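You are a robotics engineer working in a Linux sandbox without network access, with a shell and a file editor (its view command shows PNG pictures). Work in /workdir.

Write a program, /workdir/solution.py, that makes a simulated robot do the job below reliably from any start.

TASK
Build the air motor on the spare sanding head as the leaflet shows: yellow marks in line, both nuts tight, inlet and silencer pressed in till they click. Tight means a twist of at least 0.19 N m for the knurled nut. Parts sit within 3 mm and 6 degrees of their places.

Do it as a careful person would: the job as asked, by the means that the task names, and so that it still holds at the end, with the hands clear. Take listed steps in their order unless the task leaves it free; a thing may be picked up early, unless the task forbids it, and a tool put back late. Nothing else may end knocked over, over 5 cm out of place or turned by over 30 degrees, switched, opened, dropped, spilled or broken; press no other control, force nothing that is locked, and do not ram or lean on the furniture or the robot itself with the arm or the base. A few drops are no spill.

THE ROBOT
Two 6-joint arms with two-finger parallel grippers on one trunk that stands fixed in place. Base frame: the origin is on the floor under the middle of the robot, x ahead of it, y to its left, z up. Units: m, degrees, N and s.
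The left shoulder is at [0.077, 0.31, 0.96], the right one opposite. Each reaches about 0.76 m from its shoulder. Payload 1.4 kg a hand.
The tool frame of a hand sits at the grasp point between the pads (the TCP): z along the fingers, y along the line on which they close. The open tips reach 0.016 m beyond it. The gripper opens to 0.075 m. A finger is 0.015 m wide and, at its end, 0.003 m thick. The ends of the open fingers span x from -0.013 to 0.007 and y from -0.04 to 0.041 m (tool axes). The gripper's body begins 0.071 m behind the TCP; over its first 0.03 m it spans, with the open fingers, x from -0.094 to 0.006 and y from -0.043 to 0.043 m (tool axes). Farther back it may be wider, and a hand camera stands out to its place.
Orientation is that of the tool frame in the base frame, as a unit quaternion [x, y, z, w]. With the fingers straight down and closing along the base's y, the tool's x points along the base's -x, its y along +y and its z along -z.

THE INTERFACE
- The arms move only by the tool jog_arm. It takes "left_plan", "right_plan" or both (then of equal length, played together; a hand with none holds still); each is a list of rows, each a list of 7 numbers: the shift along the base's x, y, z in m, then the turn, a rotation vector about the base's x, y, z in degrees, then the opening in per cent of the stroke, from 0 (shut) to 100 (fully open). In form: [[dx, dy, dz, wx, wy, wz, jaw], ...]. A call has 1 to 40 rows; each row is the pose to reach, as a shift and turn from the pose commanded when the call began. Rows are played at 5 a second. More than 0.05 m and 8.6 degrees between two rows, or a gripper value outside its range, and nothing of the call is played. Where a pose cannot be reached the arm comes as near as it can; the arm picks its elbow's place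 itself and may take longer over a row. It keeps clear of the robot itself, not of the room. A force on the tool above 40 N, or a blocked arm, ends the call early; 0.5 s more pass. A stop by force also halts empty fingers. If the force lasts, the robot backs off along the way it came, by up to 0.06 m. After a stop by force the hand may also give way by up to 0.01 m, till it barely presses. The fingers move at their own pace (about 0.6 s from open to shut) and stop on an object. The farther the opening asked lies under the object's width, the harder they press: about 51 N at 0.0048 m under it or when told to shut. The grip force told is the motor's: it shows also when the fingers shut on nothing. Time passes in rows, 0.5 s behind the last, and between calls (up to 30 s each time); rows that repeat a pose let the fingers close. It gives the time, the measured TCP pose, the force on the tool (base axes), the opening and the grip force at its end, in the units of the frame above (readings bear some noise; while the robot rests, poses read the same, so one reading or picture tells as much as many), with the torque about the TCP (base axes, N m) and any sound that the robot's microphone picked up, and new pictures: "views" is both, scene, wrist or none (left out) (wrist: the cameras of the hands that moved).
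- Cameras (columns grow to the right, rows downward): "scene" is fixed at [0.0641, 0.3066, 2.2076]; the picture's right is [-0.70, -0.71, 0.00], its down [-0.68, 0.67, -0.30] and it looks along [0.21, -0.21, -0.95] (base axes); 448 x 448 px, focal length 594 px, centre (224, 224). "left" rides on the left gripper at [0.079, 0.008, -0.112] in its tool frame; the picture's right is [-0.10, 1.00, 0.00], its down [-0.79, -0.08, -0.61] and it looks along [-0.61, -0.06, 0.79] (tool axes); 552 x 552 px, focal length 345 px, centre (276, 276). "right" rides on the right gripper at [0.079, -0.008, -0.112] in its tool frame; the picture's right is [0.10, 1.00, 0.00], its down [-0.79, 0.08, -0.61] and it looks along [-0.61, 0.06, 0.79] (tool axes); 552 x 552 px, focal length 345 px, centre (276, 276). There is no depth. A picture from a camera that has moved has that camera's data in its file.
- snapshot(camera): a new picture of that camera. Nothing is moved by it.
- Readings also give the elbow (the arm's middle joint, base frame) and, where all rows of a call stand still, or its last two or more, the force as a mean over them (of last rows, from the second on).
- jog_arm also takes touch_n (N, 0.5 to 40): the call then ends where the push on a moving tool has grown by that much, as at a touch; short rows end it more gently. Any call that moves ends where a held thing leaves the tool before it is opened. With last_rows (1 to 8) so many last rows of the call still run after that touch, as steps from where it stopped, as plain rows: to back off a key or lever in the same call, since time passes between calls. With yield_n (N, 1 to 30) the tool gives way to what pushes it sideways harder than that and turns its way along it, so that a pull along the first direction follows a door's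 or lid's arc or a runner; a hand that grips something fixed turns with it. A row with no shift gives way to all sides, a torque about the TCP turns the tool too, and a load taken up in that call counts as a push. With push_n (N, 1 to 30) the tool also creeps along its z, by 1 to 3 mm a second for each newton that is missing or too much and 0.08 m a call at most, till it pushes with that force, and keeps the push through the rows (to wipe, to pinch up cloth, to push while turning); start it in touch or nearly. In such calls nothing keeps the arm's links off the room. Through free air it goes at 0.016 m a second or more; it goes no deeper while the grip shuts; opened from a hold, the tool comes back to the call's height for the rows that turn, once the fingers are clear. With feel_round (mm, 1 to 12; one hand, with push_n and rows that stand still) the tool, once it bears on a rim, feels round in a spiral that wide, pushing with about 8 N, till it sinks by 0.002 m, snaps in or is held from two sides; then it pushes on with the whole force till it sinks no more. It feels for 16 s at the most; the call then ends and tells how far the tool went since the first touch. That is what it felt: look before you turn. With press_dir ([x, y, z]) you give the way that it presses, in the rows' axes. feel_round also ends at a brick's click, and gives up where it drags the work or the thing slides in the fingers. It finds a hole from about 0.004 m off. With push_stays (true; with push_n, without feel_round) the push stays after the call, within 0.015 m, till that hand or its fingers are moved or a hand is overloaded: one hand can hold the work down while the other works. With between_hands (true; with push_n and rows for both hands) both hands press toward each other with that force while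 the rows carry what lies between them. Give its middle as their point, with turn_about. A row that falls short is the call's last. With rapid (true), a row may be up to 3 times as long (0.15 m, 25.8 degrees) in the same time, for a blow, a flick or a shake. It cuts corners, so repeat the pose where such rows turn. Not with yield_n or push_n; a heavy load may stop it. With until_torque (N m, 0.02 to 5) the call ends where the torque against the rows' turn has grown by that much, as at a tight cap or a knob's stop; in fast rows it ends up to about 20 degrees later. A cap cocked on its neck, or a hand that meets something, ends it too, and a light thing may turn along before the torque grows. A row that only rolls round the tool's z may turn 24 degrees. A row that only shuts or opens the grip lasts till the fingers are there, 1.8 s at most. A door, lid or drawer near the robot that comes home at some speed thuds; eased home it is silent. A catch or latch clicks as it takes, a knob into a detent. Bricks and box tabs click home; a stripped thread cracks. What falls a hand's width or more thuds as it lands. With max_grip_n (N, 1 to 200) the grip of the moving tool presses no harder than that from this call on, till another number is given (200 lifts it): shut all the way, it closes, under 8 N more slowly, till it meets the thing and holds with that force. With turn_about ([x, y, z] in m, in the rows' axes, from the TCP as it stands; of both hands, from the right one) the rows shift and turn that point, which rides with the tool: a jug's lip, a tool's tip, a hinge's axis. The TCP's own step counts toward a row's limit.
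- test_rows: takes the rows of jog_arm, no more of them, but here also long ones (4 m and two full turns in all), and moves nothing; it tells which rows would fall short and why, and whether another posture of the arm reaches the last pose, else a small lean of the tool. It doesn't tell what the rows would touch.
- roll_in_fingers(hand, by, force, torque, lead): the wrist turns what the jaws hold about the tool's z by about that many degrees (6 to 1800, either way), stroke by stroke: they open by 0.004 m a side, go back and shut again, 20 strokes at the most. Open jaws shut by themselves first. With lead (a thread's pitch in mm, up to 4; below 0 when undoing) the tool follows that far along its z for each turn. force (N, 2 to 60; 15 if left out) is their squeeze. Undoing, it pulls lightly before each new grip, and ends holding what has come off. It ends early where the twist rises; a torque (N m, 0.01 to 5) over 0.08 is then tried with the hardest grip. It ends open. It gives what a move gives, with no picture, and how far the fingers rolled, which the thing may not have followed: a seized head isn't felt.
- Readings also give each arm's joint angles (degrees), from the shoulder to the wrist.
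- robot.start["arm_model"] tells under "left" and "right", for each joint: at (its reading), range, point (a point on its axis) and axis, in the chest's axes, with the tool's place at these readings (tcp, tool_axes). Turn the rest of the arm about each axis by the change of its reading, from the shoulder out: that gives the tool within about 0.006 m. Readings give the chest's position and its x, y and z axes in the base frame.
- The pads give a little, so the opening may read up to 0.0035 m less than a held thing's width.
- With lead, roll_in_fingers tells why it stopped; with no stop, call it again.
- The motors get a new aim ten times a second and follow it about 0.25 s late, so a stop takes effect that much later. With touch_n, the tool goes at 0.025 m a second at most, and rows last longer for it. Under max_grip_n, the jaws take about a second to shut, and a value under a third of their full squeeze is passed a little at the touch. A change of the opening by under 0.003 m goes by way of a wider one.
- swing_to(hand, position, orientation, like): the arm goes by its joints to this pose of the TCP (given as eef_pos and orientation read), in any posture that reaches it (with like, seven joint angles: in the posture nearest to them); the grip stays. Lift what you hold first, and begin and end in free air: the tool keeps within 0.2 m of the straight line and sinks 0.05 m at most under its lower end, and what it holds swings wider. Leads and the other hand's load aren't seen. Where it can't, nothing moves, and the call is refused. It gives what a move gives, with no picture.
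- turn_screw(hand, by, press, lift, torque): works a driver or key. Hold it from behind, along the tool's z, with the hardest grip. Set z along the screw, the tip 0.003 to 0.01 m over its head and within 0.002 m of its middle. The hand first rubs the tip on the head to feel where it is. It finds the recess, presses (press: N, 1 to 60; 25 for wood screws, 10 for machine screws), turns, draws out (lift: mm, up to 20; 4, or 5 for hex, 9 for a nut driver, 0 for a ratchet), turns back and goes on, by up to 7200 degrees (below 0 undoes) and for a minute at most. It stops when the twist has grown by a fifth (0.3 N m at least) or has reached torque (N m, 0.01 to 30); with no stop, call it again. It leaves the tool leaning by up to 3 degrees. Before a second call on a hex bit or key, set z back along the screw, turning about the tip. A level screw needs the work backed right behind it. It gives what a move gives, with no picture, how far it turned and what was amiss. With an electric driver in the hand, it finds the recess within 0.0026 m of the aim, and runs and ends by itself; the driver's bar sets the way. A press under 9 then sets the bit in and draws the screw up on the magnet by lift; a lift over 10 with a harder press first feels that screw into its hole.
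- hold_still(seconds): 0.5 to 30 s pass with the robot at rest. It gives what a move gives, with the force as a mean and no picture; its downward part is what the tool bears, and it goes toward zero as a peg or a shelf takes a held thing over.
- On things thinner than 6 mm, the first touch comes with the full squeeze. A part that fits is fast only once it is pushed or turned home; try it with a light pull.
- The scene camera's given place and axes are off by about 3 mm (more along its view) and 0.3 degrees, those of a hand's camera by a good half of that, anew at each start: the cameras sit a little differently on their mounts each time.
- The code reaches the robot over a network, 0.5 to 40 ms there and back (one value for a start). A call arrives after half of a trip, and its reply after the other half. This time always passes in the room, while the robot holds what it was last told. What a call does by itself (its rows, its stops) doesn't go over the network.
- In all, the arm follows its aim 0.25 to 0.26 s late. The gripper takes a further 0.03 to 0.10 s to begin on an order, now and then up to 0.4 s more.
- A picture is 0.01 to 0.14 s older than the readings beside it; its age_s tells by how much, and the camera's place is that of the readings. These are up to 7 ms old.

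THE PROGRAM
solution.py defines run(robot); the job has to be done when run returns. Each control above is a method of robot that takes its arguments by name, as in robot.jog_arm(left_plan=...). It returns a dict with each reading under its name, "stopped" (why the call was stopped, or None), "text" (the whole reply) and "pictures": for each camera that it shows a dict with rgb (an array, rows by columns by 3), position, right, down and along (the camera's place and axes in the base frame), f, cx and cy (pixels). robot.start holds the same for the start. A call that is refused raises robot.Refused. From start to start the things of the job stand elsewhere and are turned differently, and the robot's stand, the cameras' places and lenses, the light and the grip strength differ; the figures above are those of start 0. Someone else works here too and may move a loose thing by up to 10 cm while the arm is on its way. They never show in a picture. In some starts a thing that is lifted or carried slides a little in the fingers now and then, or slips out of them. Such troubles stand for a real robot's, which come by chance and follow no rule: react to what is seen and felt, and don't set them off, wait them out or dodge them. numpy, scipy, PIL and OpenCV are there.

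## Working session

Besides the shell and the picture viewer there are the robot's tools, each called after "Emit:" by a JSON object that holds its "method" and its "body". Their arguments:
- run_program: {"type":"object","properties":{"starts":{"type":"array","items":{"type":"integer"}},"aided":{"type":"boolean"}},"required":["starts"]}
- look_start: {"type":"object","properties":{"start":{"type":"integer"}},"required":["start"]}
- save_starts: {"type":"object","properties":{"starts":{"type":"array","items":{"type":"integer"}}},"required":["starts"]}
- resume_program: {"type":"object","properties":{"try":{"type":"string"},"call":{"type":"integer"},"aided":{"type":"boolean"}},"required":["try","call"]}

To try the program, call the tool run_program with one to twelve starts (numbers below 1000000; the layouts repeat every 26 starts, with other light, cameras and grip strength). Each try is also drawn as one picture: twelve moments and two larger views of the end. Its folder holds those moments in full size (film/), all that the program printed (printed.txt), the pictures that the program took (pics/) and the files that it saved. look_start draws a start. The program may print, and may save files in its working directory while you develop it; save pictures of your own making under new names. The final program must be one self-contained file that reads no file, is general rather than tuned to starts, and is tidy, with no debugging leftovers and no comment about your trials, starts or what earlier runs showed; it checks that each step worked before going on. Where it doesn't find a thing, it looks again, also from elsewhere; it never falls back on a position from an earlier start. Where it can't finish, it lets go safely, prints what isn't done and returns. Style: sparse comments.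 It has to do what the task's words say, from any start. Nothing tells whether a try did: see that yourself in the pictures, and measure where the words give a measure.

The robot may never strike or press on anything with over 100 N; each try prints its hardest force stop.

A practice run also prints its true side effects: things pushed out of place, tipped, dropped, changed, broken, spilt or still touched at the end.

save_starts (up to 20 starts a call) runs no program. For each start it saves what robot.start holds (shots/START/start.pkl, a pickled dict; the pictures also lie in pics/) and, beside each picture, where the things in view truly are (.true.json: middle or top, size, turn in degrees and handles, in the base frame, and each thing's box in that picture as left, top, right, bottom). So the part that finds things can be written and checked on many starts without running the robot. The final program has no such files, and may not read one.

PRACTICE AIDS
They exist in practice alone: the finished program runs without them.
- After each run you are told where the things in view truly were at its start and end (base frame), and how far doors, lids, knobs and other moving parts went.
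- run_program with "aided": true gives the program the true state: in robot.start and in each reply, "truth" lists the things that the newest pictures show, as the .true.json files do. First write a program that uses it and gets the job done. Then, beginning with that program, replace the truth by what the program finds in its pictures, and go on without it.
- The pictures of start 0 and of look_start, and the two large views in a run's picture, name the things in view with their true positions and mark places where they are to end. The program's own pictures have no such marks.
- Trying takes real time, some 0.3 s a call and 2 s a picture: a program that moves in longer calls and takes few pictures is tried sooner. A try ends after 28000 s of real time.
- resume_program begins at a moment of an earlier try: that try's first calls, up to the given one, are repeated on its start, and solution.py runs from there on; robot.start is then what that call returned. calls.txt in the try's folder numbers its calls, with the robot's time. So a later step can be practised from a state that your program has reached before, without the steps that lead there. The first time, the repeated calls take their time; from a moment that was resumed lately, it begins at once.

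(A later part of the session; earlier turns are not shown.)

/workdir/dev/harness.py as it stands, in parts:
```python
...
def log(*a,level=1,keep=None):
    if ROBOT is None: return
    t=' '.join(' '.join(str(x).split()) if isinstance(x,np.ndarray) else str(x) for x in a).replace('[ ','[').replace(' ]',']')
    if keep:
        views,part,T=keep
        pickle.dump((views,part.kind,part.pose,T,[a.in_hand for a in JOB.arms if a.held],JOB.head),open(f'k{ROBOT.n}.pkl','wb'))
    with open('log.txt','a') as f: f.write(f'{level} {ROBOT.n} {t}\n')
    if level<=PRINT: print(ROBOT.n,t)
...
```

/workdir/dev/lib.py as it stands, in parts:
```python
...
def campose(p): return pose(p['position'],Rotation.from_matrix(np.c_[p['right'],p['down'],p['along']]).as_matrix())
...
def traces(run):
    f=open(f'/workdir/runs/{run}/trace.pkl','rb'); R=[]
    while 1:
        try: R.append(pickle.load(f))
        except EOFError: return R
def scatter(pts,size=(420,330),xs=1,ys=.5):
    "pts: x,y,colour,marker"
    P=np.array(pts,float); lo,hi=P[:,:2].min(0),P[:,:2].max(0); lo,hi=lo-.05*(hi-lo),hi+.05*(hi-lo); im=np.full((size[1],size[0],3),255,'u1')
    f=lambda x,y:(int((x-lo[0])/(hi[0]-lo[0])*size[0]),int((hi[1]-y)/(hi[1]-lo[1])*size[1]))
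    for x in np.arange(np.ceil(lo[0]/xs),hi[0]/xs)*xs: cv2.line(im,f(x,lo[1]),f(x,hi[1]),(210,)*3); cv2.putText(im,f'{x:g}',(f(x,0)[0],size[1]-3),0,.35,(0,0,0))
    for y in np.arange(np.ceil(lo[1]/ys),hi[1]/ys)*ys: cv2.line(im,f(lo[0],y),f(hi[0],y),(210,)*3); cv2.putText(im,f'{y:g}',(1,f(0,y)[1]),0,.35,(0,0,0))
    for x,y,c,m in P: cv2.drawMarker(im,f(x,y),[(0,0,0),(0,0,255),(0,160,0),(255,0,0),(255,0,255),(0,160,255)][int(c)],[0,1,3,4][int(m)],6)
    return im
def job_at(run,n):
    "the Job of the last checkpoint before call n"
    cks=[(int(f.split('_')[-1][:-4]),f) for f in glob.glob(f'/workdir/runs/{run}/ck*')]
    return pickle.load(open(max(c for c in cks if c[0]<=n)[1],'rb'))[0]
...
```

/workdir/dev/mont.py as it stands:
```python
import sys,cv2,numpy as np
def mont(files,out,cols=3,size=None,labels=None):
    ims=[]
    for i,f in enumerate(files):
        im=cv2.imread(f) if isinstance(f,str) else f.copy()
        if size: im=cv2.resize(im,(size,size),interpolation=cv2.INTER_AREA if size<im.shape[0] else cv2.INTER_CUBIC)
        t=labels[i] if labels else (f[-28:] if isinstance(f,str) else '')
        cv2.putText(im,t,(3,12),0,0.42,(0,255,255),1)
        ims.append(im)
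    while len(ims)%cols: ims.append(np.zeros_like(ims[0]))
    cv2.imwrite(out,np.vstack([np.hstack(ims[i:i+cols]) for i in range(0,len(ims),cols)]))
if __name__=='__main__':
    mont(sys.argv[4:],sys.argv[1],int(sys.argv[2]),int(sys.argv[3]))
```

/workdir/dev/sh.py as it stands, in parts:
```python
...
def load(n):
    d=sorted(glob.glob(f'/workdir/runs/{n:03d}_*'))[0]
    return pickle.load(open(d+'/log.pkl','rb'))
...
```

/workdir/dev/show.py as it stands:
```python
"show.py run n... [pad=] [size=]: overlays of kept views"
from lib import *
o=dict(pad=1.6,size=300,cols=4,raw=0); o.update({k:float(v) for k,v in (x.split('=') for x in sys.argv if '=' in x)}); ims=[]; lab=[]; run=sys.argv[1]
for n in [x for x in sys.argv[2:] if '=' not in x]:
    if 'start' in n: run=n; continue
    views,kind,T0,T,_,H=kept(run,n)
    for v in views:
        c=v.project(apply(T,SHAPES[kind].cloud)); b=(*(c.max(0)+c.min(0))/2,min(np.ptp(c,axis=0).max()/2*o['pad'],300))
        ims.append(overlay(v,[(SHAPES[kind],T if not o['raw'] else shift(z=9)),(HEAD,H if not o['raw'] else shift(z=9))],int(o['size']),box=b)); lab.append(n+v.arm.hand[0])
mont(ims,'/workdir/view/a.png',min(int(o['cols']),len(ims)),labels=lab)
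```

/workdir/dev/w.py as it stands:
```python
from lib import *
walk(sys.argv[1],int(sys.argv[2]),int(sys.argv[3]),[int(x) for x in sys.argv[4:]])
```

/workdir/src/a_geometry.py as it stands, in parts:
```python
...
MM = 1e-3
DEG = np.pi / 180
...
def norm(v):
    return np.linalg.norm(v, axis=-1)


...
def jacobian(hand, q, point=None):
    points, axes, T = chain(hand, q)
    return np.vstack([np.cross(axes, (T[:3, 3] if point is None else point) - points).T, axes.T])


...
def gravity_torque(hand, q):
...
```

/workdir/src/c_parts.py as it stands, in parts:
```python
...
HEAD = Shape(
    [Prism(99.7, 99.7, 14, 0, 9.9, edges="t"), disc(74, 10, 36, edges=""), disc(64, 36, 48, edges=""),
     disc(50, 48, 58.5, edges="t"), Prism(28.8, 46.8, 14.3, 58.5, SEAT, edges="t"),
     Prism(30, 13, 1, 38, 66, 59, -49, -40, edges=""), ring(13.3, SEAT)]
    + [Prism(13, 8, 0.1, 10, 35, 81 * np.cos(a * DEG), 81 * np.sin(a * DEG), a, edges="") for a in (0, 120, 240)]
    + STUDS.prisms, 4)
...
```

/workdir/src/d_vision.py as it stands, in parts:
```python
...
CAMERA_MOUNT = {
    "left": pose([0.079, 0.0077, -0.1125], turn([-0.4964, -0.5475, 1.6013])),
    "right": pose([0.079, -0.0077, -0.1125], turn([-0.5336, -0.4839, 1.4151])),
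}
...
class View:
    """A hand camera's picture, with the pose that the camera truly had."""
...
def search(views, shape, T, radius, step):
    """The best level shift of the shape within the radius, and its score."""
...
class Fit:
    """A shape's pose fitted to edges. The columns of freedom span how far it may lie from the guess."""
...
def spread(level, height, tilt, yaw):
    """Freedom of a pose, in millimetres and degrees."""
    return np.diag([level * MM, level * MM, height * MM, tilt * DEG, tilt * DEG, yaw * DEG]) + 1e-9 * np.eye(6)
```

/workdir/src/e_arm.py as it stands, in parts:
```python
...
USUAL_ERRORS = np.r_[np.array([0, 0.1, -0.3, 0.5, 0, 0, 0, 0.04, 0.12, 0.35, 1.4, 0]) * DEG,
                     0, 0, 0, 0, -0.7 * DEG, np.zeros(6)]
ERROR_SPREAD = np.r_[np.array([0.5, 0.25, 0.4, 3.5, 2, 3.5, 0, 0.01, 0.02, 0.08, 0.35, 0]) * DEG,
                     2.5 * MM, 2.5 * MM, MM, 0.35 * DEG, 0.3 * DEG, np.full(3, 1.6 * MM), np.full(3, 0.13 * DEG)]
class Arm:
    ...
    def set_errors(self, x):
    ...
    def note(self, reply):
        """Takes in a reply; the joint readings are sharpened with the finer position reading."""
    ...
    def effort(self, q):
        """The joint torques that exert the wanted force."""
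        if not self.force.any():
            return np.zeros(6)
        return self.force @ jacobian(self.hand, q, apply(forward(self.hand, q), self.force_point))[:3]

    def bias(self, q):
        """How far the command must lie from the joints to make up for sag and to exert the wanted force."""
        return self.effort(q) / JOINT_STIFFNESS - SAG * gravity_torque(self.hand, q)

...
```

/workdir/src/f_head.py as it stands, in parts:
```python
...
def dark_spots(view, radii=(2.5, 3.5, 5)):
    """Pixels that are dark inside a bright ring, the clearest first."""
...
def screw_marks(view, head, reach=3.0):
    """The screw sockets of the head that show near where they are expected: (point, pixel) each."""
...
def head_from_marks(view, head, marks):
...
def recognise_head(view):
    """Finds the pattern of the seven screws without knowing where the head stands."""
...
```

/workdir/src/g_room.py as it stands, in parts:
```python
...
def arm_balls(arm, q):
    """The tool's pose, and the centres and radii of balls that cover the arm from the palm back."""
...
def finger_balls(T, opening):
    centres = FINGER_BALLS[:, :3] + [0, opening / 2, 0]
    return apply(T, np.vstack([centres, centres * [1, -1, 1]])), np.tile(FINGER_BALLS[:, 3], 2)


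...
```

```bash
cd /workdir/dev; ./lg 031_start50 376 392 2 | cut -c1-90; ./lg 031_start50 546 573 2 | cut -c1-90; python3 show.py 031_start50 379 391 564 576 pad=2.4 size=280
```

```text
377 land [-.37 -.74 1.29 -.07 .24 -.1] [-1. -5.1 -.7] q3 59
379 held [.9 -.2 -1.6 .1 .7 -.1] .82 167
379 mate [0 0 0 -.3 .9 0] .65 43
379 engage [2.1 6.2 -8.9 .5 -1.2 0]
380 land [-.33 -.04 .64 .24 -.03 -.08] [-.3 -5. -4.1] q3 60
383 held [-.1 0 -.1 -.2 -.4 .1] .83 170
383 mate [0 0 0 .1 -.3 0] .81 11
383 engage [-.9 2.5 -.9 -.7 .2 0]
384 land [-.35 -.44 .2 .55 .19 -.1] [.3 -3.8 2.] q3 58
387 held [0 .1 0 -.2 -.1 .2] .82 171
387 mate [0 0 0 -.1 0 0] .71 11
387 engage [-1.5 2.4 -1. -.7 -.2 0]
388 land [-.33 -.38 .45 .46 .16 -.25] [-.4 -4.2 0] q3 58
391 held [0 0 0 -.1 -.2 .1] .82 171
391 mate [0 0 0 -.3 -.2 0] .64 11
391 engage [-1. 2.8 -1. -.6 0 0]
392 land [-.3 -.64 .65 .38 .17 -.06] [-.7 -4.2 1.5] q3 57
546 inspect [0 -.2 .3 .1 -.4 0] .96 75
546 STEP 14 1236 None
546 FETCH washer [.46 -.26 .756] right 1.77 pitch 40
548 relocate washer [-1.2 0 -.2 0 .2 -.3] 1.0 48
549 land [-.71 .67 .29 -.18 .71 .3] [-3.3 -4.1 -6.] q3 124
550 relocate washer [1.3 .4 -.1 .2 0 .1] .96 48
550 pick miss [4.8 4.4 4.1] [-.1 -.9 .2]
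552 relocate washer [.2 0 .2 -.2 -.2 0] .94 48
552 pick miss [2.4 3.7 3.] [-.4 -.5 .3]
558 width 15.6 10.7
562 land [-.2 -.32 1.35 -.07 .09 .18] [-2.9 -4.7 -5.4] q3 70
564 held [.1 0 -.3 0 -.1 0] .64 53
564 engage [3.4 4.6 -4.1 .4 -.6 0]
565 land [-.19 -.34 1.14 .29 -.01 .01] [-3.2 -5.1 -4.5] q3 70
568 held [.2 0 -.3 -.1 -.8 .1] .52 54
568 engage [1.6 3.2 2.6 -.5 .3 0]
569 land [-.21 .02 .52 .38 -.26 -.11] [-1.2 -4.4 -4.2] q3 67
572 held [.4 0 -.6 0 -.6 0] .62 49
572 engage [.9 4.4 2.3 -.3 .1 0]
573 land [-.23 -.26 .97 .19 -.02 -.05] [-2.1 -4.7 -4.] q3 66
```

View /workdir/view/a.png

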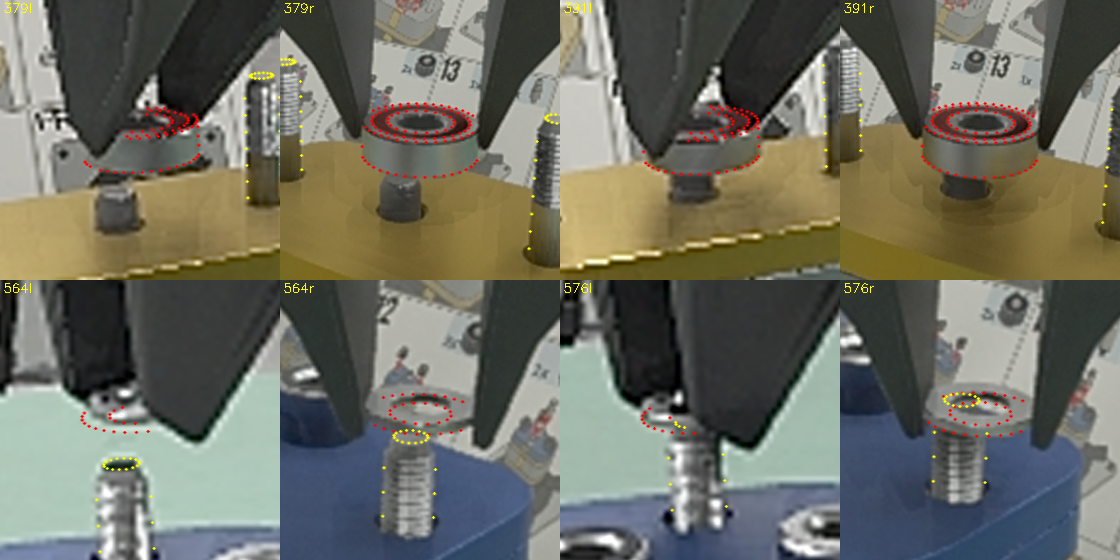

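```bash
cd /workdir/dev; grep -h STOP ../runs/031_start{50,30,32,47}/log.txt | cut -c1-420; grep -h STOP ../runs/031_start51/log.txt | head -3 | cut -c1-420; ./lg 031_start50 60 380 2 | grep "land\|FETCH\|STOP\|PRESS" | cut -c1-70 | tail -32; python3 - <<'E'
from lib import *
r=[r for r in traces('031_start50')][50]; print(r['reply']['text'][-700:]); print(r['reply'].keys())
E
```

```text
0 267 STOP stopped in row 4 (left hand): the force on the tool passed its limit at 40 N (the readings are from after the stop); the commanded pose is now the measured one []
0 153 STOP stopped in row 7 (right hand): the held thing left the tool; the commanded pose is now the measured one []
0 229 STOP stopped in row 7 (left hand): the held thing left the tool; the commanded pose is now the measured one []
0 180 STOP stopped in row 3 (right hand): the force on the tool passed its limit at 40 N (the readings are from after the stop); the commanded pose is now the measured one []
0 186 STOP stopped in row 7 (right hand): the arm was blocked; the commanded pose is now the measured one []
0 174 STOP None ['right hand out of reach, approached as far as the arm can: row 2 (row 2: the arm would meet the other arm; short by 0.005 m and 0.0 degrees)']
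0 572 STOP None ['right hand out of reach, approached as far as the arm can: row 14 (row 14: the arm would meet the other arm; short by 0.002 m and 9.0 degrees)']
0 576 STOP None ['right hand out of reach, approached as far as the arm can: row 4 (row 4: the arm would meet the other arm; short by 0.001 m and 4.0 degrees)']
0 579 STOP None ['right hand out of reach, approached as far as the arm can: row 1 (row 1: the arm would meet the other arm; short by 0.009 m and 2.0 degrees)']
198 land [-.26 .01 .27 -.2 -.01 .3] [-.1 -2.6 -1.2] q3 92
204 land [-.24 .21 -.43 .33 -.09 .07] [-.5 -2.2 .3] q3 79
207 land [-.04 -.03 -.02 .01 -.25 .1] [-.4 -1. .3] q3 74
216 FETCH vane [.462 .466 .746] left 1.82 pitch 25
220 land [-.02 -.05 -.12 .14 0 .34] [.4 -.2 .7] q3 102
229 land [-.4 .26 -.41 .11 -.01 .42] [-.5 -3.9 0] q3 73
232 land [-.23 .5 -.58 .1 -.26 .14] [.3 -3.3 -1.2] q3 66
241 FETCH vane [.526 .474 .746] left 1.82 pitch 25
244 land [-.22 .07 -.08 .09 -.01 .25] [.6 -2.1 -.3] q3 80
251 land [-.23 .3 -.72 .54 -.36 .08] [-.6 -3.2 .8] q3 73
254 land [-.15 .07 -.03 -.34 -.3 .21] [.3 -2.8 -.3] q3 65
263 PRESS vane left 1.48 1.5
266 land [-.32 -.22 .1 .18 -.07 .31] [-2.2 -2.3 1.2] q3 58
267 STOP stopped in row 4 (left hand): the force on the tool passed it
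271 FETCH vane [.557 .477 .746] left 1.8 pitch 30
274 land [-.12 -.18 .33 -.18 -.08 .3] [-.2 -1.8 .1] q3 77
285 land [-.23 -.08 .27 -.09 -.26 .24] [-2. -2.2 -.8] q3 83
288 land [-.24 -.11 .02 -.28 -.24 .36] [-.1 -3.3 1.] q3 77
297 FETCH vane [.589 .482 .746] left 1.78 pitch 35
300 land [-.03 -.15 .32 -.08 -.25 .3] [-.7 -1.6 -.3] q3 72
310 land [-.23 -.34 .29 -.09 -.21 .18] [-1.8 -2.1 1.1] q3 92
313 land [-.24 -.05 .15 -.09 -.38 .12] [-1.7 -2.8 -.5] q3 92
317 land [-.07 .1 -.03 -.07 -.34 .41] [-.5 -1.9 -.7] q3 92
321 land [-.15 -.12 .06 .08 .04 .5] [-1. -1.1 .5] q3 91
325 land [-.09 -.17 .24 -.44 -.56 .21] [-.4 -2.7 .4] q3 87
334 FETCH plate [.32 .209 .74] left 1.33 pitch -5
337 land [-.31 -.04 .03 .28 0 .49] [-1.8 -1.4 .5] q3 114
346 land [-.13 .5 .1 .09 .2 .36] [-1.1 -.1 -4.7] q3 56
358 FETCH bearing [.639 -.104 .74] right .53 pitch 40
361 land [-.41 .45 -.26 1.02 .62 -.2] [-3. -3.9 -5.3] q3 42
377 land [-.37 -.74 1.29 -.07 .24 -.1] [-1. -5.1 -.7] q3 59
380 land [-.33 -.04 .64 .24 -.03 -.08] [-.3 -5. -4.1] q3 60
0.955, 0.046, 0.239]
left_force: [-1.0, -1.9, 0.5]
left_ft_torque: [-0.02, -0.02, -0.02]
left_width: 0.0279
left_finger_force: 0.0
left_joint angles: [-13.3, 47.1, 0.0, 80.1, 24.8, 93.6, 6.0]
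left_elbow: [0.2674, 0.3501, 1.1385]
right_eef_pos: [0.4616, -0.0865, 0.8556]
right_orientation: [-0.572, 0.775, 0.194, 0.185]
right_force: [-0.2, 0.4, 0.2]
right_ft_torque: [-0.05, 0.01, -0.05]
right_width: 0.0748
right_finger_force: 0.1
right_joint angles: [22.1, 36.1, 0.0, 86.6, 40.8, 63.2, -46.8]
right_elbow: [0.2243, -0.2324, 1.1721]
left joints allow a turn about the tool's z of: [120.0, -110.0]
chest position: [0.0001, -0.0001, 0.96]
chest axes: [[1.0, 0.0, 0.0], [0.0, 1.0, 0.0], [0.0, 0.0, 1.0]]
dict_keys(['stopped', 'text', 'time_s', 'left_eef_pos', 'left_orientation', 'left_force', 'left_ft_torque', 'left_width', 'left_finger_force', 'left_joint angles', 'left_elbow', 'right_eef_pos', 'right_orientation', 'right_force', 'right_ft_torque', 'right_width', 'right_finger_force', 'right_joint angles', 'right_elbow', "left joints allow a turn about the tool's z of", 'chest position', 'chest axes'])
```

```bash
cd /workdir/dev; cat > t.py <<'E'
from lib import *
D={}
for run in sorted(glob.glob('/workdir/runs/031_*')):
    run=run.split('/')[-1]
    if not glob.glob(f'/workdir/runs/{run}/ck0*'): continue
    J=job_at(run,100); L=open(f'/workdir/runs/{run}/log.txt').read().split('\n'); lands={int(l.split()[1]) for l in L if ' land ' in l}
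    for r in traces(run):
        if r['by']!='follow' or r['reply']['stopped'] or not(r['n'] in lands or r['n']<68): continue
        a=[x for x in J.arms if x.hand==r['h']][0]; a.force,a.force_point=r['force'],r['fp']
        c=r['c'][-2]; q=r['r']+a.offset; lead=c-a.bias(q)-r['r']; mv=r['c'][-2]-r['c'][-4] if r['n']>=68 else r['c'][-1]-r['c'][-3]
        D.setdefault((run[9:],r['h'][0]),[]).append((lead,mv,a.band(q),gravity_torque(a.hand,q)-a.effort(q),q,np.full(6,r['n']),np.full(6,a.force[2])))
pickle.dump(D,open('fr.pkl','wb'))
for k,v in D.items():
    lead,mv,band,tq,q,n,w=np.array(v).transpose(1,0,2); ok0=(q[:,2]>60*DEG)&(w[:,0]<1); o=[]
    for j in range(6):
        f=lambda s:(lambda m:np.median(lead[m,j]/band[m,j]) if m.sum()>2 else np.nan)(ok0&(s*mv[:,j]>.15*DEG))
        o.append('%4.2f/%4.2f'%(f(1),-f(-1)))
    print(*k,len(v),*o)
E
python3 t.py
```

```text
27 l 59 1.39/1.52 1.05/0.89 1.09/0.93 0.71/1.28 1.22/1.31 1.02/1.16
27 r 28 1.31/0.82 1.01/1.07 1.14/0.64 0.81/1.36 1.16/1.22 1.16/0.80
30 l 23 1.29/1.13 1.14/1.00 0.97/0.94 0.85/1.10 0.85/1.14 1.18/ nan
30 r 25 0.88/0.49 1.10/1.02 1.10/0.90 1.01/1.14 0.84/0.91 1.04/0.96
32 l 75 2.22/1.22 0.79/1.08 1.70/1.56 1.00/1.60 1.27/1.11 0.91/1.36
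32 r 23 1.16/1.18 1.04/1.13 1.25/1.39 1.60/1.34 1.17/1.22 1.05/1.14
34 l 38 1.29/0.82 0.98/0.95 1.07/0.80 1.02/1.22 1.02/1.08 0.92/1.35
34 r 30 1.61/0.07 1.04/1.12 1.22/1.07 1.01/1.29 1.18/1.21 1.05/1.18
40 l 26 1.73/0.81 1.06/1.12 1.33/1.82 0.64/1.41 1.13/1.19 0.96/ nan
40 r 16 1.18/0.67 1.03/1.03 0.93/0.55 0.76/1.16 1.15/1.06 1.08/1.18
43 l 17 1.41/1.56 1.00/1.01 1.10/1.26 0.96/1.23 1.28/0.96 1.16/1.20
43 r 62 1.24/1.10 1.14/0.90 1.04/1.15 0.91/0.92 0.97/1.06 1.15/0.86
44 l 65 1.55/1.02 1.06/1.00 1.37/1.17 1.11/1.41 1.51/1.21 0.99/1.27
44 r 20 1.32/1.46 1.07/1.05 0.98/1.12 0.97/0.91 0.86/1.06 1.04/1.06
47 l 23 0.92/1.21 1.10/0.93 1.05/0.96 1.17/1.25  nan/0.84 0.94/1.09
47 r 29 1.28/0.93 1.10/0.72 0.80/1.19 1.00/0.85 1.15/1.34 0.75/0.88
49 l 19 0.80/0.66 1.02/0.96 1.21/1.07 1.07/0.96 1.10/0.98 0.93/1.06
49 r 22 1.23/0.55 1.09/1.04 0.88/1.14 0.75/0.95 1.06/1.19 0.95/0.88
50 l 55 1.56/1.16 1.05/1.05 1.07/0.81 0.91/1.16 1.05/0.93 0.95/0.92
50 r 63 1.22/0.98 1.04/1.03 0.50/1.34 0.92/1.20 0.97/1.17 1.21/1.06
51 l 41 1.22/0.05 1.11/1.07 1.00/1.10 1.19/1.32 0.98/0.99 0.98/1.37
51 r 39 1.14/0.89 1.03/0.92 1.18/1.64 0.91/1.29 1.09/1.13 1.04/0.95
```

```bash
cd /workdir/dev; cat > t.py <<'E'
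from lib import *
D=pickle.load(open('fr.pkl','rb')); ims=[]; lab=[]
for k in [('50','r'),('50','l'),('32','l'),('51','l'),('34','r'),('27','r'),('44','l'),('43','r')]:
    lead,mv,band,tq,q,n,w=np.array(D[k]).transpose(1,0,2); pts=[]
    for i in range(len(q)):
        if (abs(mv[i,:4])>.1*DEG).all():
            e=jacobian('left' if k[1]=='l' else 'right',q[i])[:3]@(np.sign(mv[i])*band[i]*1.08-lead[i])/MM
            pts+=[(n[i,0],np.clip(e[j],-8,8),j+1,0) for j in range(3)]
    ims.append(scatter(pts,(330,260),100,2)); lab.append(k[0]+k[1])
mont(ims,'/workdir/view/a.png',4,labels=lab)
E
python3 t.py
```

```text
(no output)
```

View /workdir/view/a.png

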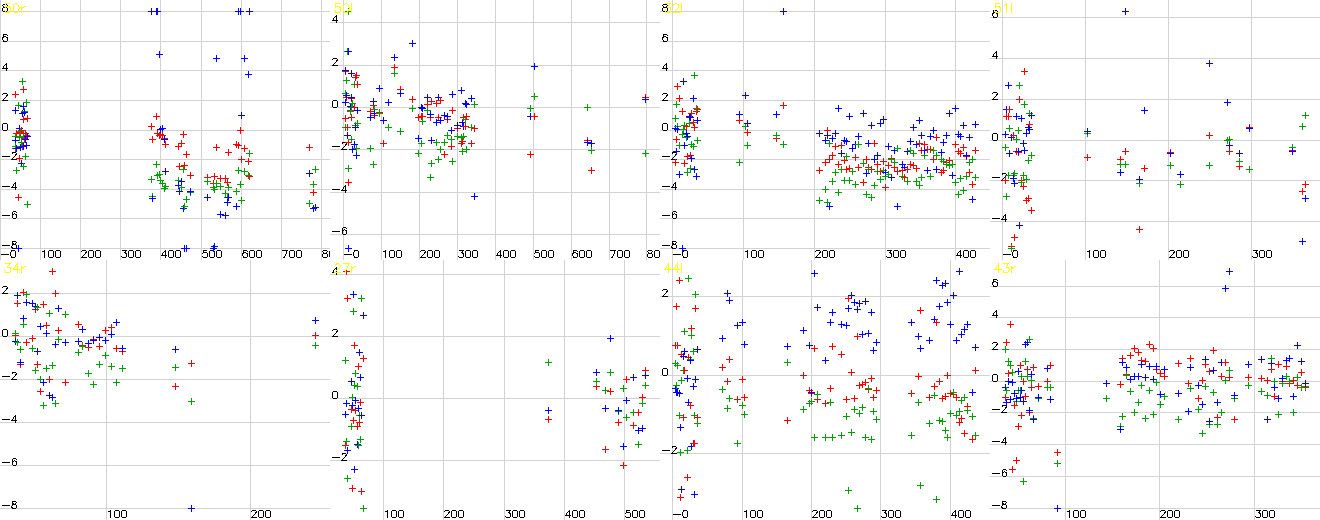

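```bash
cd /workdir/dev; ls ../runs/031_start28/pics | head -40 | tr '\n' ' '; python3 - <<'E'
from lib import *
fs=sorted(glob.glob('/workdir/runs/031_start28/pics/*left.png'))
mont([cv2.resize(cv2.imread(f),(400,400),interpolation=cv2.INTER_AREA) for f in fs[4:7]+fs[12:15]],'/workdir/view/a.png',3)
E
```

```text
000_left.json 000_left.png 000_right.json 000_right.png 000_scene.json 000_scene.png 004_left.json 004_left.png 007_left.json 007_left.png 009_left.json 009_left.png 011_left.json 011_left.png 014_left.json 014_left.png 016_left.json 016_left.png 018_left.json 018_left.png 021_left.json 021_left.png 023_left.json 023_left.png 025_left.json 025_left.png 028_left.json 028_left.png 030_left.json 030_left.png 032_left.json 032_left.png 035_left.json 035_left.png 037_left.json 037_left.png 039_left.json 039_left.png 
```

View /workdir/view/a.png

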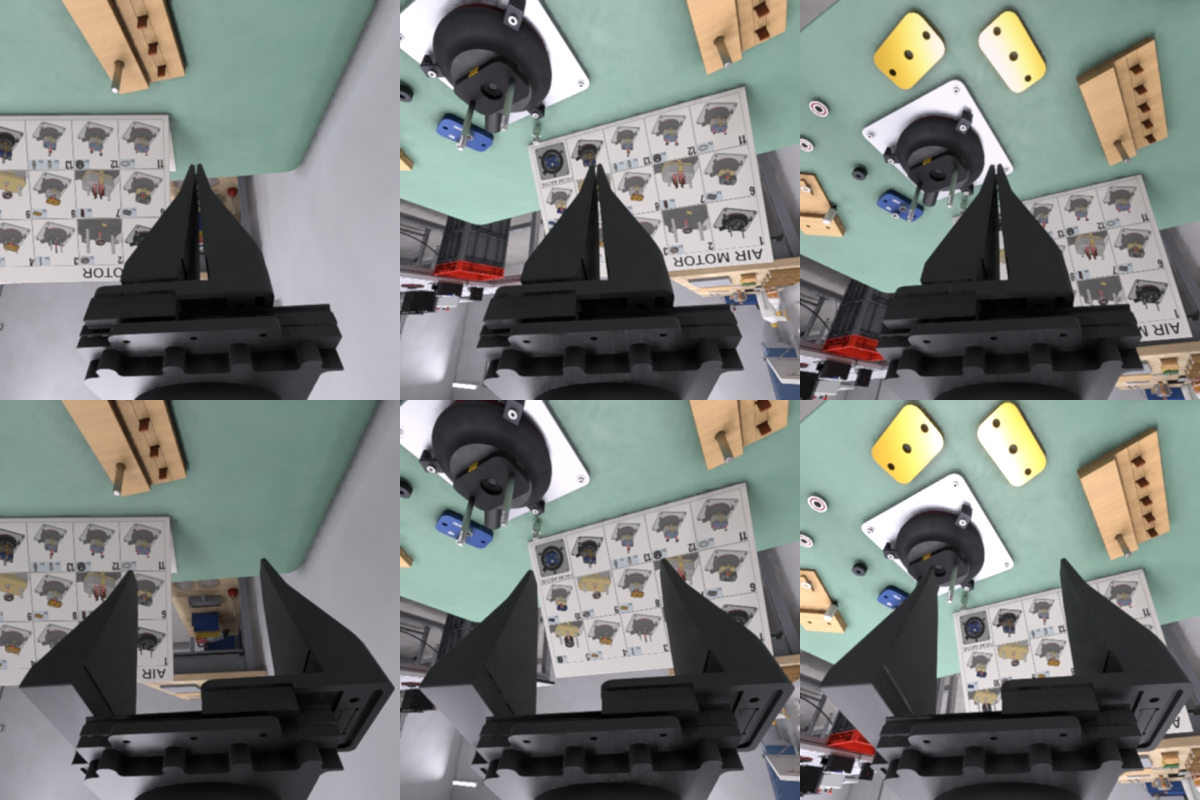

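```bash
cd /workdir/dev; cat >> lib.py <<'E'
def picview(f,opening=.002):
    p=json.load(open(f[:-3]+'json')); p['rgb']=cv2.imread(f)[...,::-1].copy(); h='left' if 'left' in f else 'right'
    if 'f' not in p: print(p.keys())
    return View(p,campose(p),CAMERA_MOUNT[h],opening)
E
cat > t.py <<'E'
from lib import *
fs=sorted(glob.glob('/workdir/runs/031_start28/pics/*left.png')); ims=[]
for f in fs[6:9]:
    v=picview(f); s=dark_spots(v); im=cv2.imread(f)
    for i,p in enumerate(s): cv2.circle(im,tuple(p.astype(int)),8,(0,0,255))
    ims.append(cv2.resize(im[60:360,40:340],(450,450)))
import lib
fh=lib.follow_head
def dbg(view,head):
    m=screw_marks(view,head,4); o=[head[:3,3].round(3),len(m)]
    if len(m)>=2:
        fit = Fit([view], HEAD, head_from_marks(view, head, m), spread(5, 5, 2, 2), (4, 3), marks=m); m=screw_marks(view,fit.pose,1.5); fit = Fit([view], HEAD, fit.pose, spread(5, 5, 2, 2), (2, 1.5), marks=m); o+=[len(m),fit.support]
    print(o)
lib.follow_head=dbg
recognise_head(picview(fs[6]))
mont(ims,'/workdir/view/a.png',3)
E
python3 t.py
```

```text
[array([ 0.584, -0.297,  0.719]), 1]
[array([ 0.583, -0.285,  0.727]), 2, 2, np.float64(0.0653725445040108)]
[array([ 0.588, -0.291,  0.721]), 2, 2, np.float64(0.07706088668506372)]
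[array([ 0.584, -0.297,  0.719]), 1]
[array([ 0.588, -0.291,  0.721]), 2, 2, np.float64(0.07719693308011426)]
[array([ 0.568, -0.269,  0.745]), 2, 1, np.float64(0.09809689297278722)]
[array([ 0.569, -0.269,  0.745]), 1]
[array([ 0.584, -0.297,  0.719]), 1]
```

View /workdir/view/a.png

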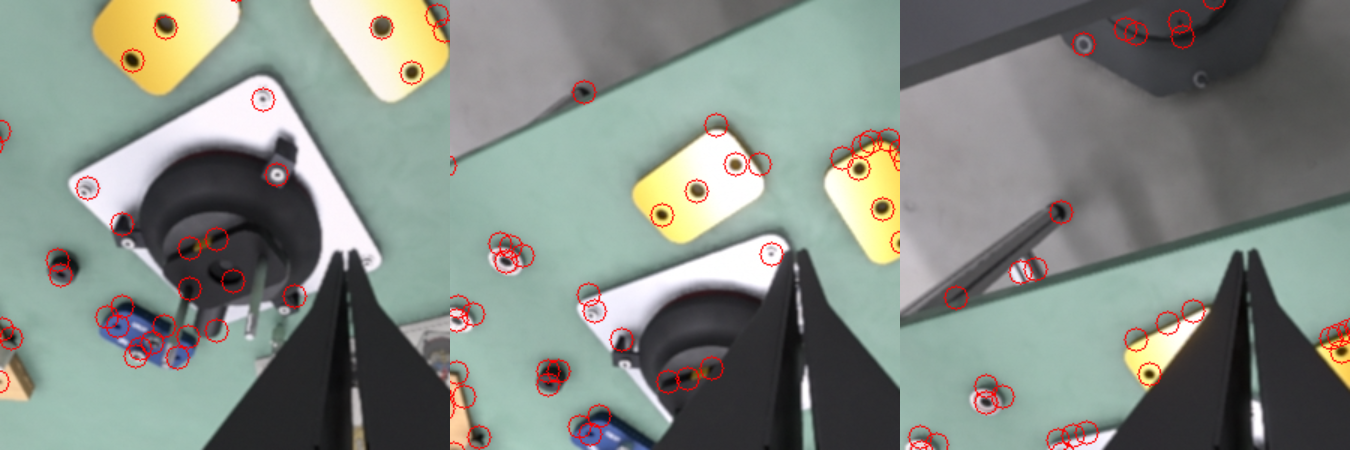

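```bash
cd /workdir/dev; ./lg 031_start32 160 196 1 | cut -c1-80; python3 w.py 031_start32 176 190 | cut -c1-110; echo; python3 w.py 031_start50 265 269 267; ./lg 031_start50 915 927 2 | cut -c1-90; python3 show.py 031_start50 $(./lg 031_start50 915 927 2 | grep relocate | cut -d' ' -f1) 031_start27 704 031_start34 304 031_start47 248 031_start51 309 465 pad=2.4 size=240
```

```text
163 engage [0 -.6 9.7 -1.4 -.6 0]
164 slide [-.8 -1.4 14.5 0 .1 .3] 15
165 slide [-.8 -.9 -.4 .2 -.1 -.3] 0
170 inspect [.2 -.6 .3 -.3 .1 -.6] .84 316
170 STEP 4 129 None
170 FETCH cylinder [.502 .163 .74] right 1.54 pitch 35
175 pick miss [-.4 3.2 -2.8] [.3 .2 .4]
180 STOP stopped in row 3 (right hand): the force on the tool passed its limit a
185 width 57.9 41.6
186 STOP stopped in row 7 (right hand): the arm was blocked; the commanded pose 
193 engage [-.3 -.5 -10.8 -.3 .2 -.2]
196 engage [.5 .6 7. .6 -.2 -.1]
176 r tap 3 [ 54.6 208.2  15.4] [49 67 53 25 -4 -8] [ 0.   0.  -0.2] 75.0 
177 r tap 3 [ 55.9 211.   16.7] [49 67 53 24 -4 -8] [-2.6 -2.7 -0.1] 75.0 
178 r tap 4 [ 51.9 209.2   8.5] [49 68 53 25 -4 -8] [-2.6 -2.5 -0.8] 75.0 
179 r tap 4 [ 60.8 220.   36.7] [49 66 51 25 -4 -8] [0.8 0.5 1. ] 75.0 
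180 r tap 3 [ 50.7 207.4   2.7] [49 69 51 27 -4 -8] [3.6 3.6 0.6] 75.0 stopped in row 3 (right hand):
182 r tap 3 [ 53.8 214.1  25.1] [50 67 51 27 -4 -8] [2.2 2.4 0.5] 75.0 
183 r tap 3 [ 52.9 210.8  20. ] [50 67 52 27 -4 -8] [2.8 3.5 1. ] 75.0 
184 r tap 3 [ 54.4 210.9  17.1] [49 67 52 26 -4 -8] [-1.8 -2.3 -0.6] 75.0 
185 r grip 2 [ 55.3 211.2  17.7] [49 67 52 26 -4 -8] [ 2.6  3.7 -0.9] 57.9 
186 r follow 7 [ 52.2 207.5  52. ] [49 65 49 33 -4 -8] [ 0.3  1.6 -2.8] 57.9 stopped in row 7 (right hand):
188 r follow 33 [-156.6 -256.4  243.2] [ -2 -13 110  74   1   3] [-0.2  0.8 -3.2] 57.9 
189 l follow 15 [-17.7 146.6 250.1] [-30  30  59  82 -10 -48] [-0.9  0.9 -0.6] 74.8 
190 r follow 17 [ -0.3  -9.9 187.8] [26 25 85 55 32 61] [-0.2  0.1 -4. ] 57.9 

265 l follow 11 [-12.2  -4.3 144.7] [-26  50  52  69   0  -1] [ 1.  -0.5 -0.2] 0.0 
266 l follow 8 [-16.7  -8.4 118. ] [-26  49  58  63  -1   0] [ 1.8 -1.6  0.4] 0.0 
267 l follow 4 [-18.4  -6.3 112.7] [-26  50  59  62   0   0] [-0.3 -0.8  0.3] 0.0 stopped in row 4 (left hand): 
     [-21.3  -0.4  93.5] [-26  52  60  64  -1  -3]
     [-22.7  -1.1  85.6] [-26  52  60  63  -2  -2]
     [-21.1   1.6  82.5] [-25  52  61  63  -1  -3]
     [-21.1   1.6  82.5] [-25  52  61  63  -1  -3]
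269 l follow 5 [-15.6  -7.5 138. ] [-26  50  53  68  -1  -1] [ 0.5 -0.7 -2.5] 0.0 
915 land [-.35 -.03 1.02 -.14 -.84 .66] [-5. -5. -5.8] q3 77
916 relocate inlet [-1. -1.2 -1.1 0 -.1 0] .71 95
916 pick miss [4. 3.9 2.9] [.9 -.7 .2]
925 width .0 16.0
927 TROUBLE the fingers missed the inlet
```

View /workdir/view/a.png

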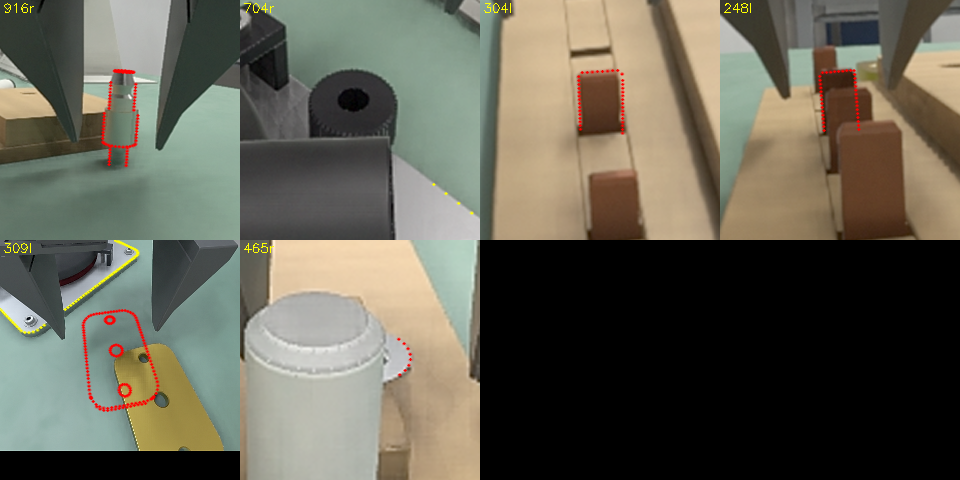

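```bash
cd /workdir/dev; ./lg 031_start44 215 440 1 | grep -v "width\|pick" | cut -c1-60 | awk 'NR<12||/inspect|TROUBLE|STEP|turn/||NR%4==0' ; ./lg 031_start34 395 415 1 | grep -v "width\|pick"| cut -c1-60;  ./lg 031_start34 75 120 2 | grep "engage\|land" | cut -c1-70 | head -8; f(){ ./lg $1 $2 $3 1 | grep "$4" | tail -1 | cut -d' ' -f1; }; python3 show.py 031_start44 $(f 031_start44 200 240 inspect) $(f 031_start44 200 270 engage) 303 $(f 031_start44 400 425 engage) 031_start34 $(f 031_start34 400 425 engage) 414  pad=2.6 size=260
```

```text
217 inspect [.5 -.8 .8 1.7 1. -.1] .94 18
217 STEP 6 299 None
217 FETCH vane [.526 .335 .746] left 1.79 pitch 30
230 engage [2.6 0 -13.5 -.3 2.6 1.7]
234 engage [.2 -2. 11. -.8 -.7 -.9]
234 turn rotor -88 -72
240 inspect [.1 -.2 -1.6 .5 .3 -.2] .41 0
240 STEP 7 356 None
240 FETCH vane [.498 .347 .746] left 1.79 pitch 30
253 engage [6.8 1. -12.7 -.5 2.9 12.4]
257 engage [-.1 -1.3 .7 0 -.3 -6.5]
261 engage [2.1 1. .6 .2 -.5 -.3]
277 engage [1.5 -.2 .7 -.1 -.2 .5]
293 engage [1.2 1. .5 0 -.5 .7]
297 turn rotor -87 -73
303 inspect [0 0 0 0 0 0] .0 0
303 TROUBLE the vane is not seen in its place
361 turn rotor -84 -76
367 inspect [.1 -.4 .8 .9 .4 0] .64 20
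367 STEP 8 727 None
380 engage [5.2 1.3 -12.8 -.1 2.6 6.5]
396 engage [2.6 0 .9 -.3 -.6 1.5]
412 engage [2.2 -.4 1. -.2 -.4 .1]
426 TROUBLE the vane did not go in
439 turn rotor -85 -75
404 engage [-3.1 -.8 -7.1 .2 4. 1.3]
408 engage [.8 -2.2 8.5 -.7 -.6 .1]
408 turn rotor -85 0
414 inspect [0 0 0 0 0 0] .0 0
414 TROUBLE the vane is not seen in its place
80 land [-.15 .17 -.32 .29 -.07 .08] [1.1 -1. .1] q3 71
82 engage [-.9 2.4 -10.3 -2.3 -.6 0]
83 land [-.02 .04 -.25 .39 .01 .13] [-.1 -.4 .8] q3 69
86 engage [.2 1.3 1. .7 -.3 0]
87 land [-.16 -.21 .38 -.03 -.01 .27] [0 -1.9 0] q3 71
90 engage [.3 .9 1.3 .7 -.1 0]
91 land [-.27 -.1 .13 .24 .08 .28] [.3 -2.5 .2] q3 71
94 engage [.5 .7 1.1 .7 .1 0]
```

View /workdir/view/a.png

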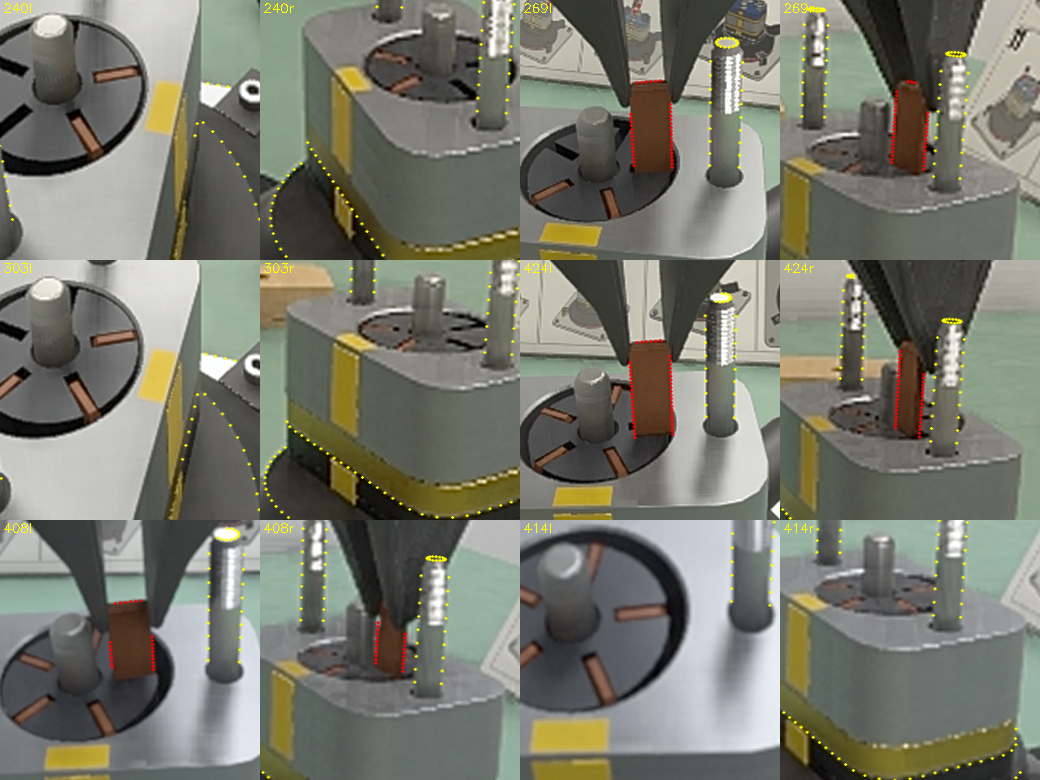

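```bash
cd /workdir/dev; for a in "34 197" "47 173" "27 556" "30 301"; do set -- $a; ./lg 031_start$1 $(($2-14)) $(($2+14)) 0 | cut -c1-90; python3 w.py 031_start$1 $(($2-2)) $(($2+1)) | cut -c1-80; echo; done; cat > t.py <<'E'
from lib import *
import re
for run,ns in (('031_start51',range(570,600)),('031_start47',[174])):
  J=job_at(run,ns[0]); 
  for r in traces(run):
    if r['n'] in ns and 'other arm' in r['reply']['text']:
        for a in J.arms: a.note(r['reply']); a.set_errors(-USUAL_ERRORS/np.maximum(ERROR_SPREAD,1e-9))
        a=[x for x in J.arms if x.hand==r['h']][0]; k=int(re.search(r'can: rows? (\d+)',r['reply']['text'])[1])-1
        def balls(a,q): T,c,rr=arm_balls(a,q); f,fr=finger_balls(T,a.width); return np.vstack([c,f]),np.r_[rr,fr]
        (c1,r1),(c2,r2)=balls(a,r['c'][k]),balls(a.other,a.other.reading); d=norm(c1[:,None]-c2)-r1[:,None]-r2
        print(r['n'],k,round(d.min()/MM),np.unravel_index(d.argmin(),d.shape),re.search(r'short by.*',r['reply']['text'])[0])
  print([(a.offset/DEG).round(1) for a in job_at(run,ns[0]).arms])
E
python3 t.py | cut -c1-150 | awk 'NR<5||/array/||/^174/'
```

```text
196 STEP 4 240 None
196 FETCH cylinder [.412 .177 .74] right 1.75 pitch 45
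197 TROUBLE no free way for the right arm
197 l follow 16 [-93.6 310.3 243.6] [  1  -2 103  70   0  -2] [ 0.9 -1.2 -0.1] 4
198 r follow 12 [ -95.9 -308.4  242.7] [ -2  -4 105  71   0   2] [-0.7  0.8  0.4

166 STEP 3 134 None
166 FETCH rotor [.369 .247 .74] right 1.74 pitch 45
173 TROUBLE no free way for the right arm
174 STOP None ['right hand out of reach, approached as far as the arm can: row 2 (row 2: t
171 r tap 2 [-120.7  351.3   16.8] [61 63 67  5 -3 -4] [ 1.1  2.5 -0.8] 57.6 
172 r grip 2 [-120.9  351.4   16.9] [61 63 67  5 -3 -4] [3.  2.1 0.2] 39.8 
173 r follow 7 [-119.8  351.1   56.1] [61 59 66 11 -3 -4] [ 0.4 -0.7 -4.5] 39.8 
174 r follow 9 [-120.9  352.6   60. ] [61 59 65 11 -3 -4] [-0.1  0.7 -4.5] 39.8 

543 STEP 15 914 None
543 FETCH nut [.318 -.21 .74] left 1.83 pitch 35
556 TROUBLE no free way for the left arm
554 l follow 7 [-120.4 -258.6   48.5] [-64  52  75  19   3   6] [-0.1  0.3 -2.8]
555 r follow 24 [  20.8 -129.8  220.9] [25 38 54 79 23 66] [ 1.  -0.8 -1.2] 75.1
556 r follow 25 [-147.  -357.8  241. ] [ -1  -9 108  72   1   1] [-1.4  0.8 -1.4
557 l follow 9 [-119.7 -258.   108.6] [-64  47  69  30   3   6] [-0.1 -0.1 -2.9]

290 FETCH cylinder [.394 .221 .741] right 1.17 pitch 45
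301 TROUBLE no free way for the right arm
299 r follow 4 [-145.8  224.2    4.2] [ 60  62  73   2  -9 -12] [-2.6 -3.8  2.6]
300 r grip 2 [-143.1  222.8    4. ] [ 59  62  73   2  -9 -12] [-2.3 -2.   2.3] 5
301 r follow 7 [-144.4  220.2   24.9] [ 59  59  72   6  -7 -12] [-0.6 -0.5 -6. ]
302 r follow 8 [-146.9  217.9   65.6] [ 59  54  71  13  -6 -12] [-0.2  0.3 -5. ]

572 13 -10 (np.int64(2), np.int64(23)) short by 0.002 m and 9.0 degrees)
576 3 -6 (np.int64(2), np.int64(23)) short by 0.001 m and 4.0 degrees)
579 0 0 (np.int64(2), np.int64(23)) short by 0.009 m and 2.0 degrees)
583 1 -7 (np.int64(5), np.int64(20)) short by 0.002 m and 6.0 degrees)
[array([-0. ,  0.2, -0.4, -2.4,  0.1, -1. ]), array([ 0.4, -0. , -0.2,  0.2, -0.4,  0. ])]
174 1 -13 (np.int64(7), np.int64(23)) short by 0.005 m and 0.0 degrees)
[array([ 0. ,  0.1, -0.4, -0.9, -0.9,  1.8]), array([ 0.2,  0. , -0.4, -1.6, -1.3,  0.4])]
```

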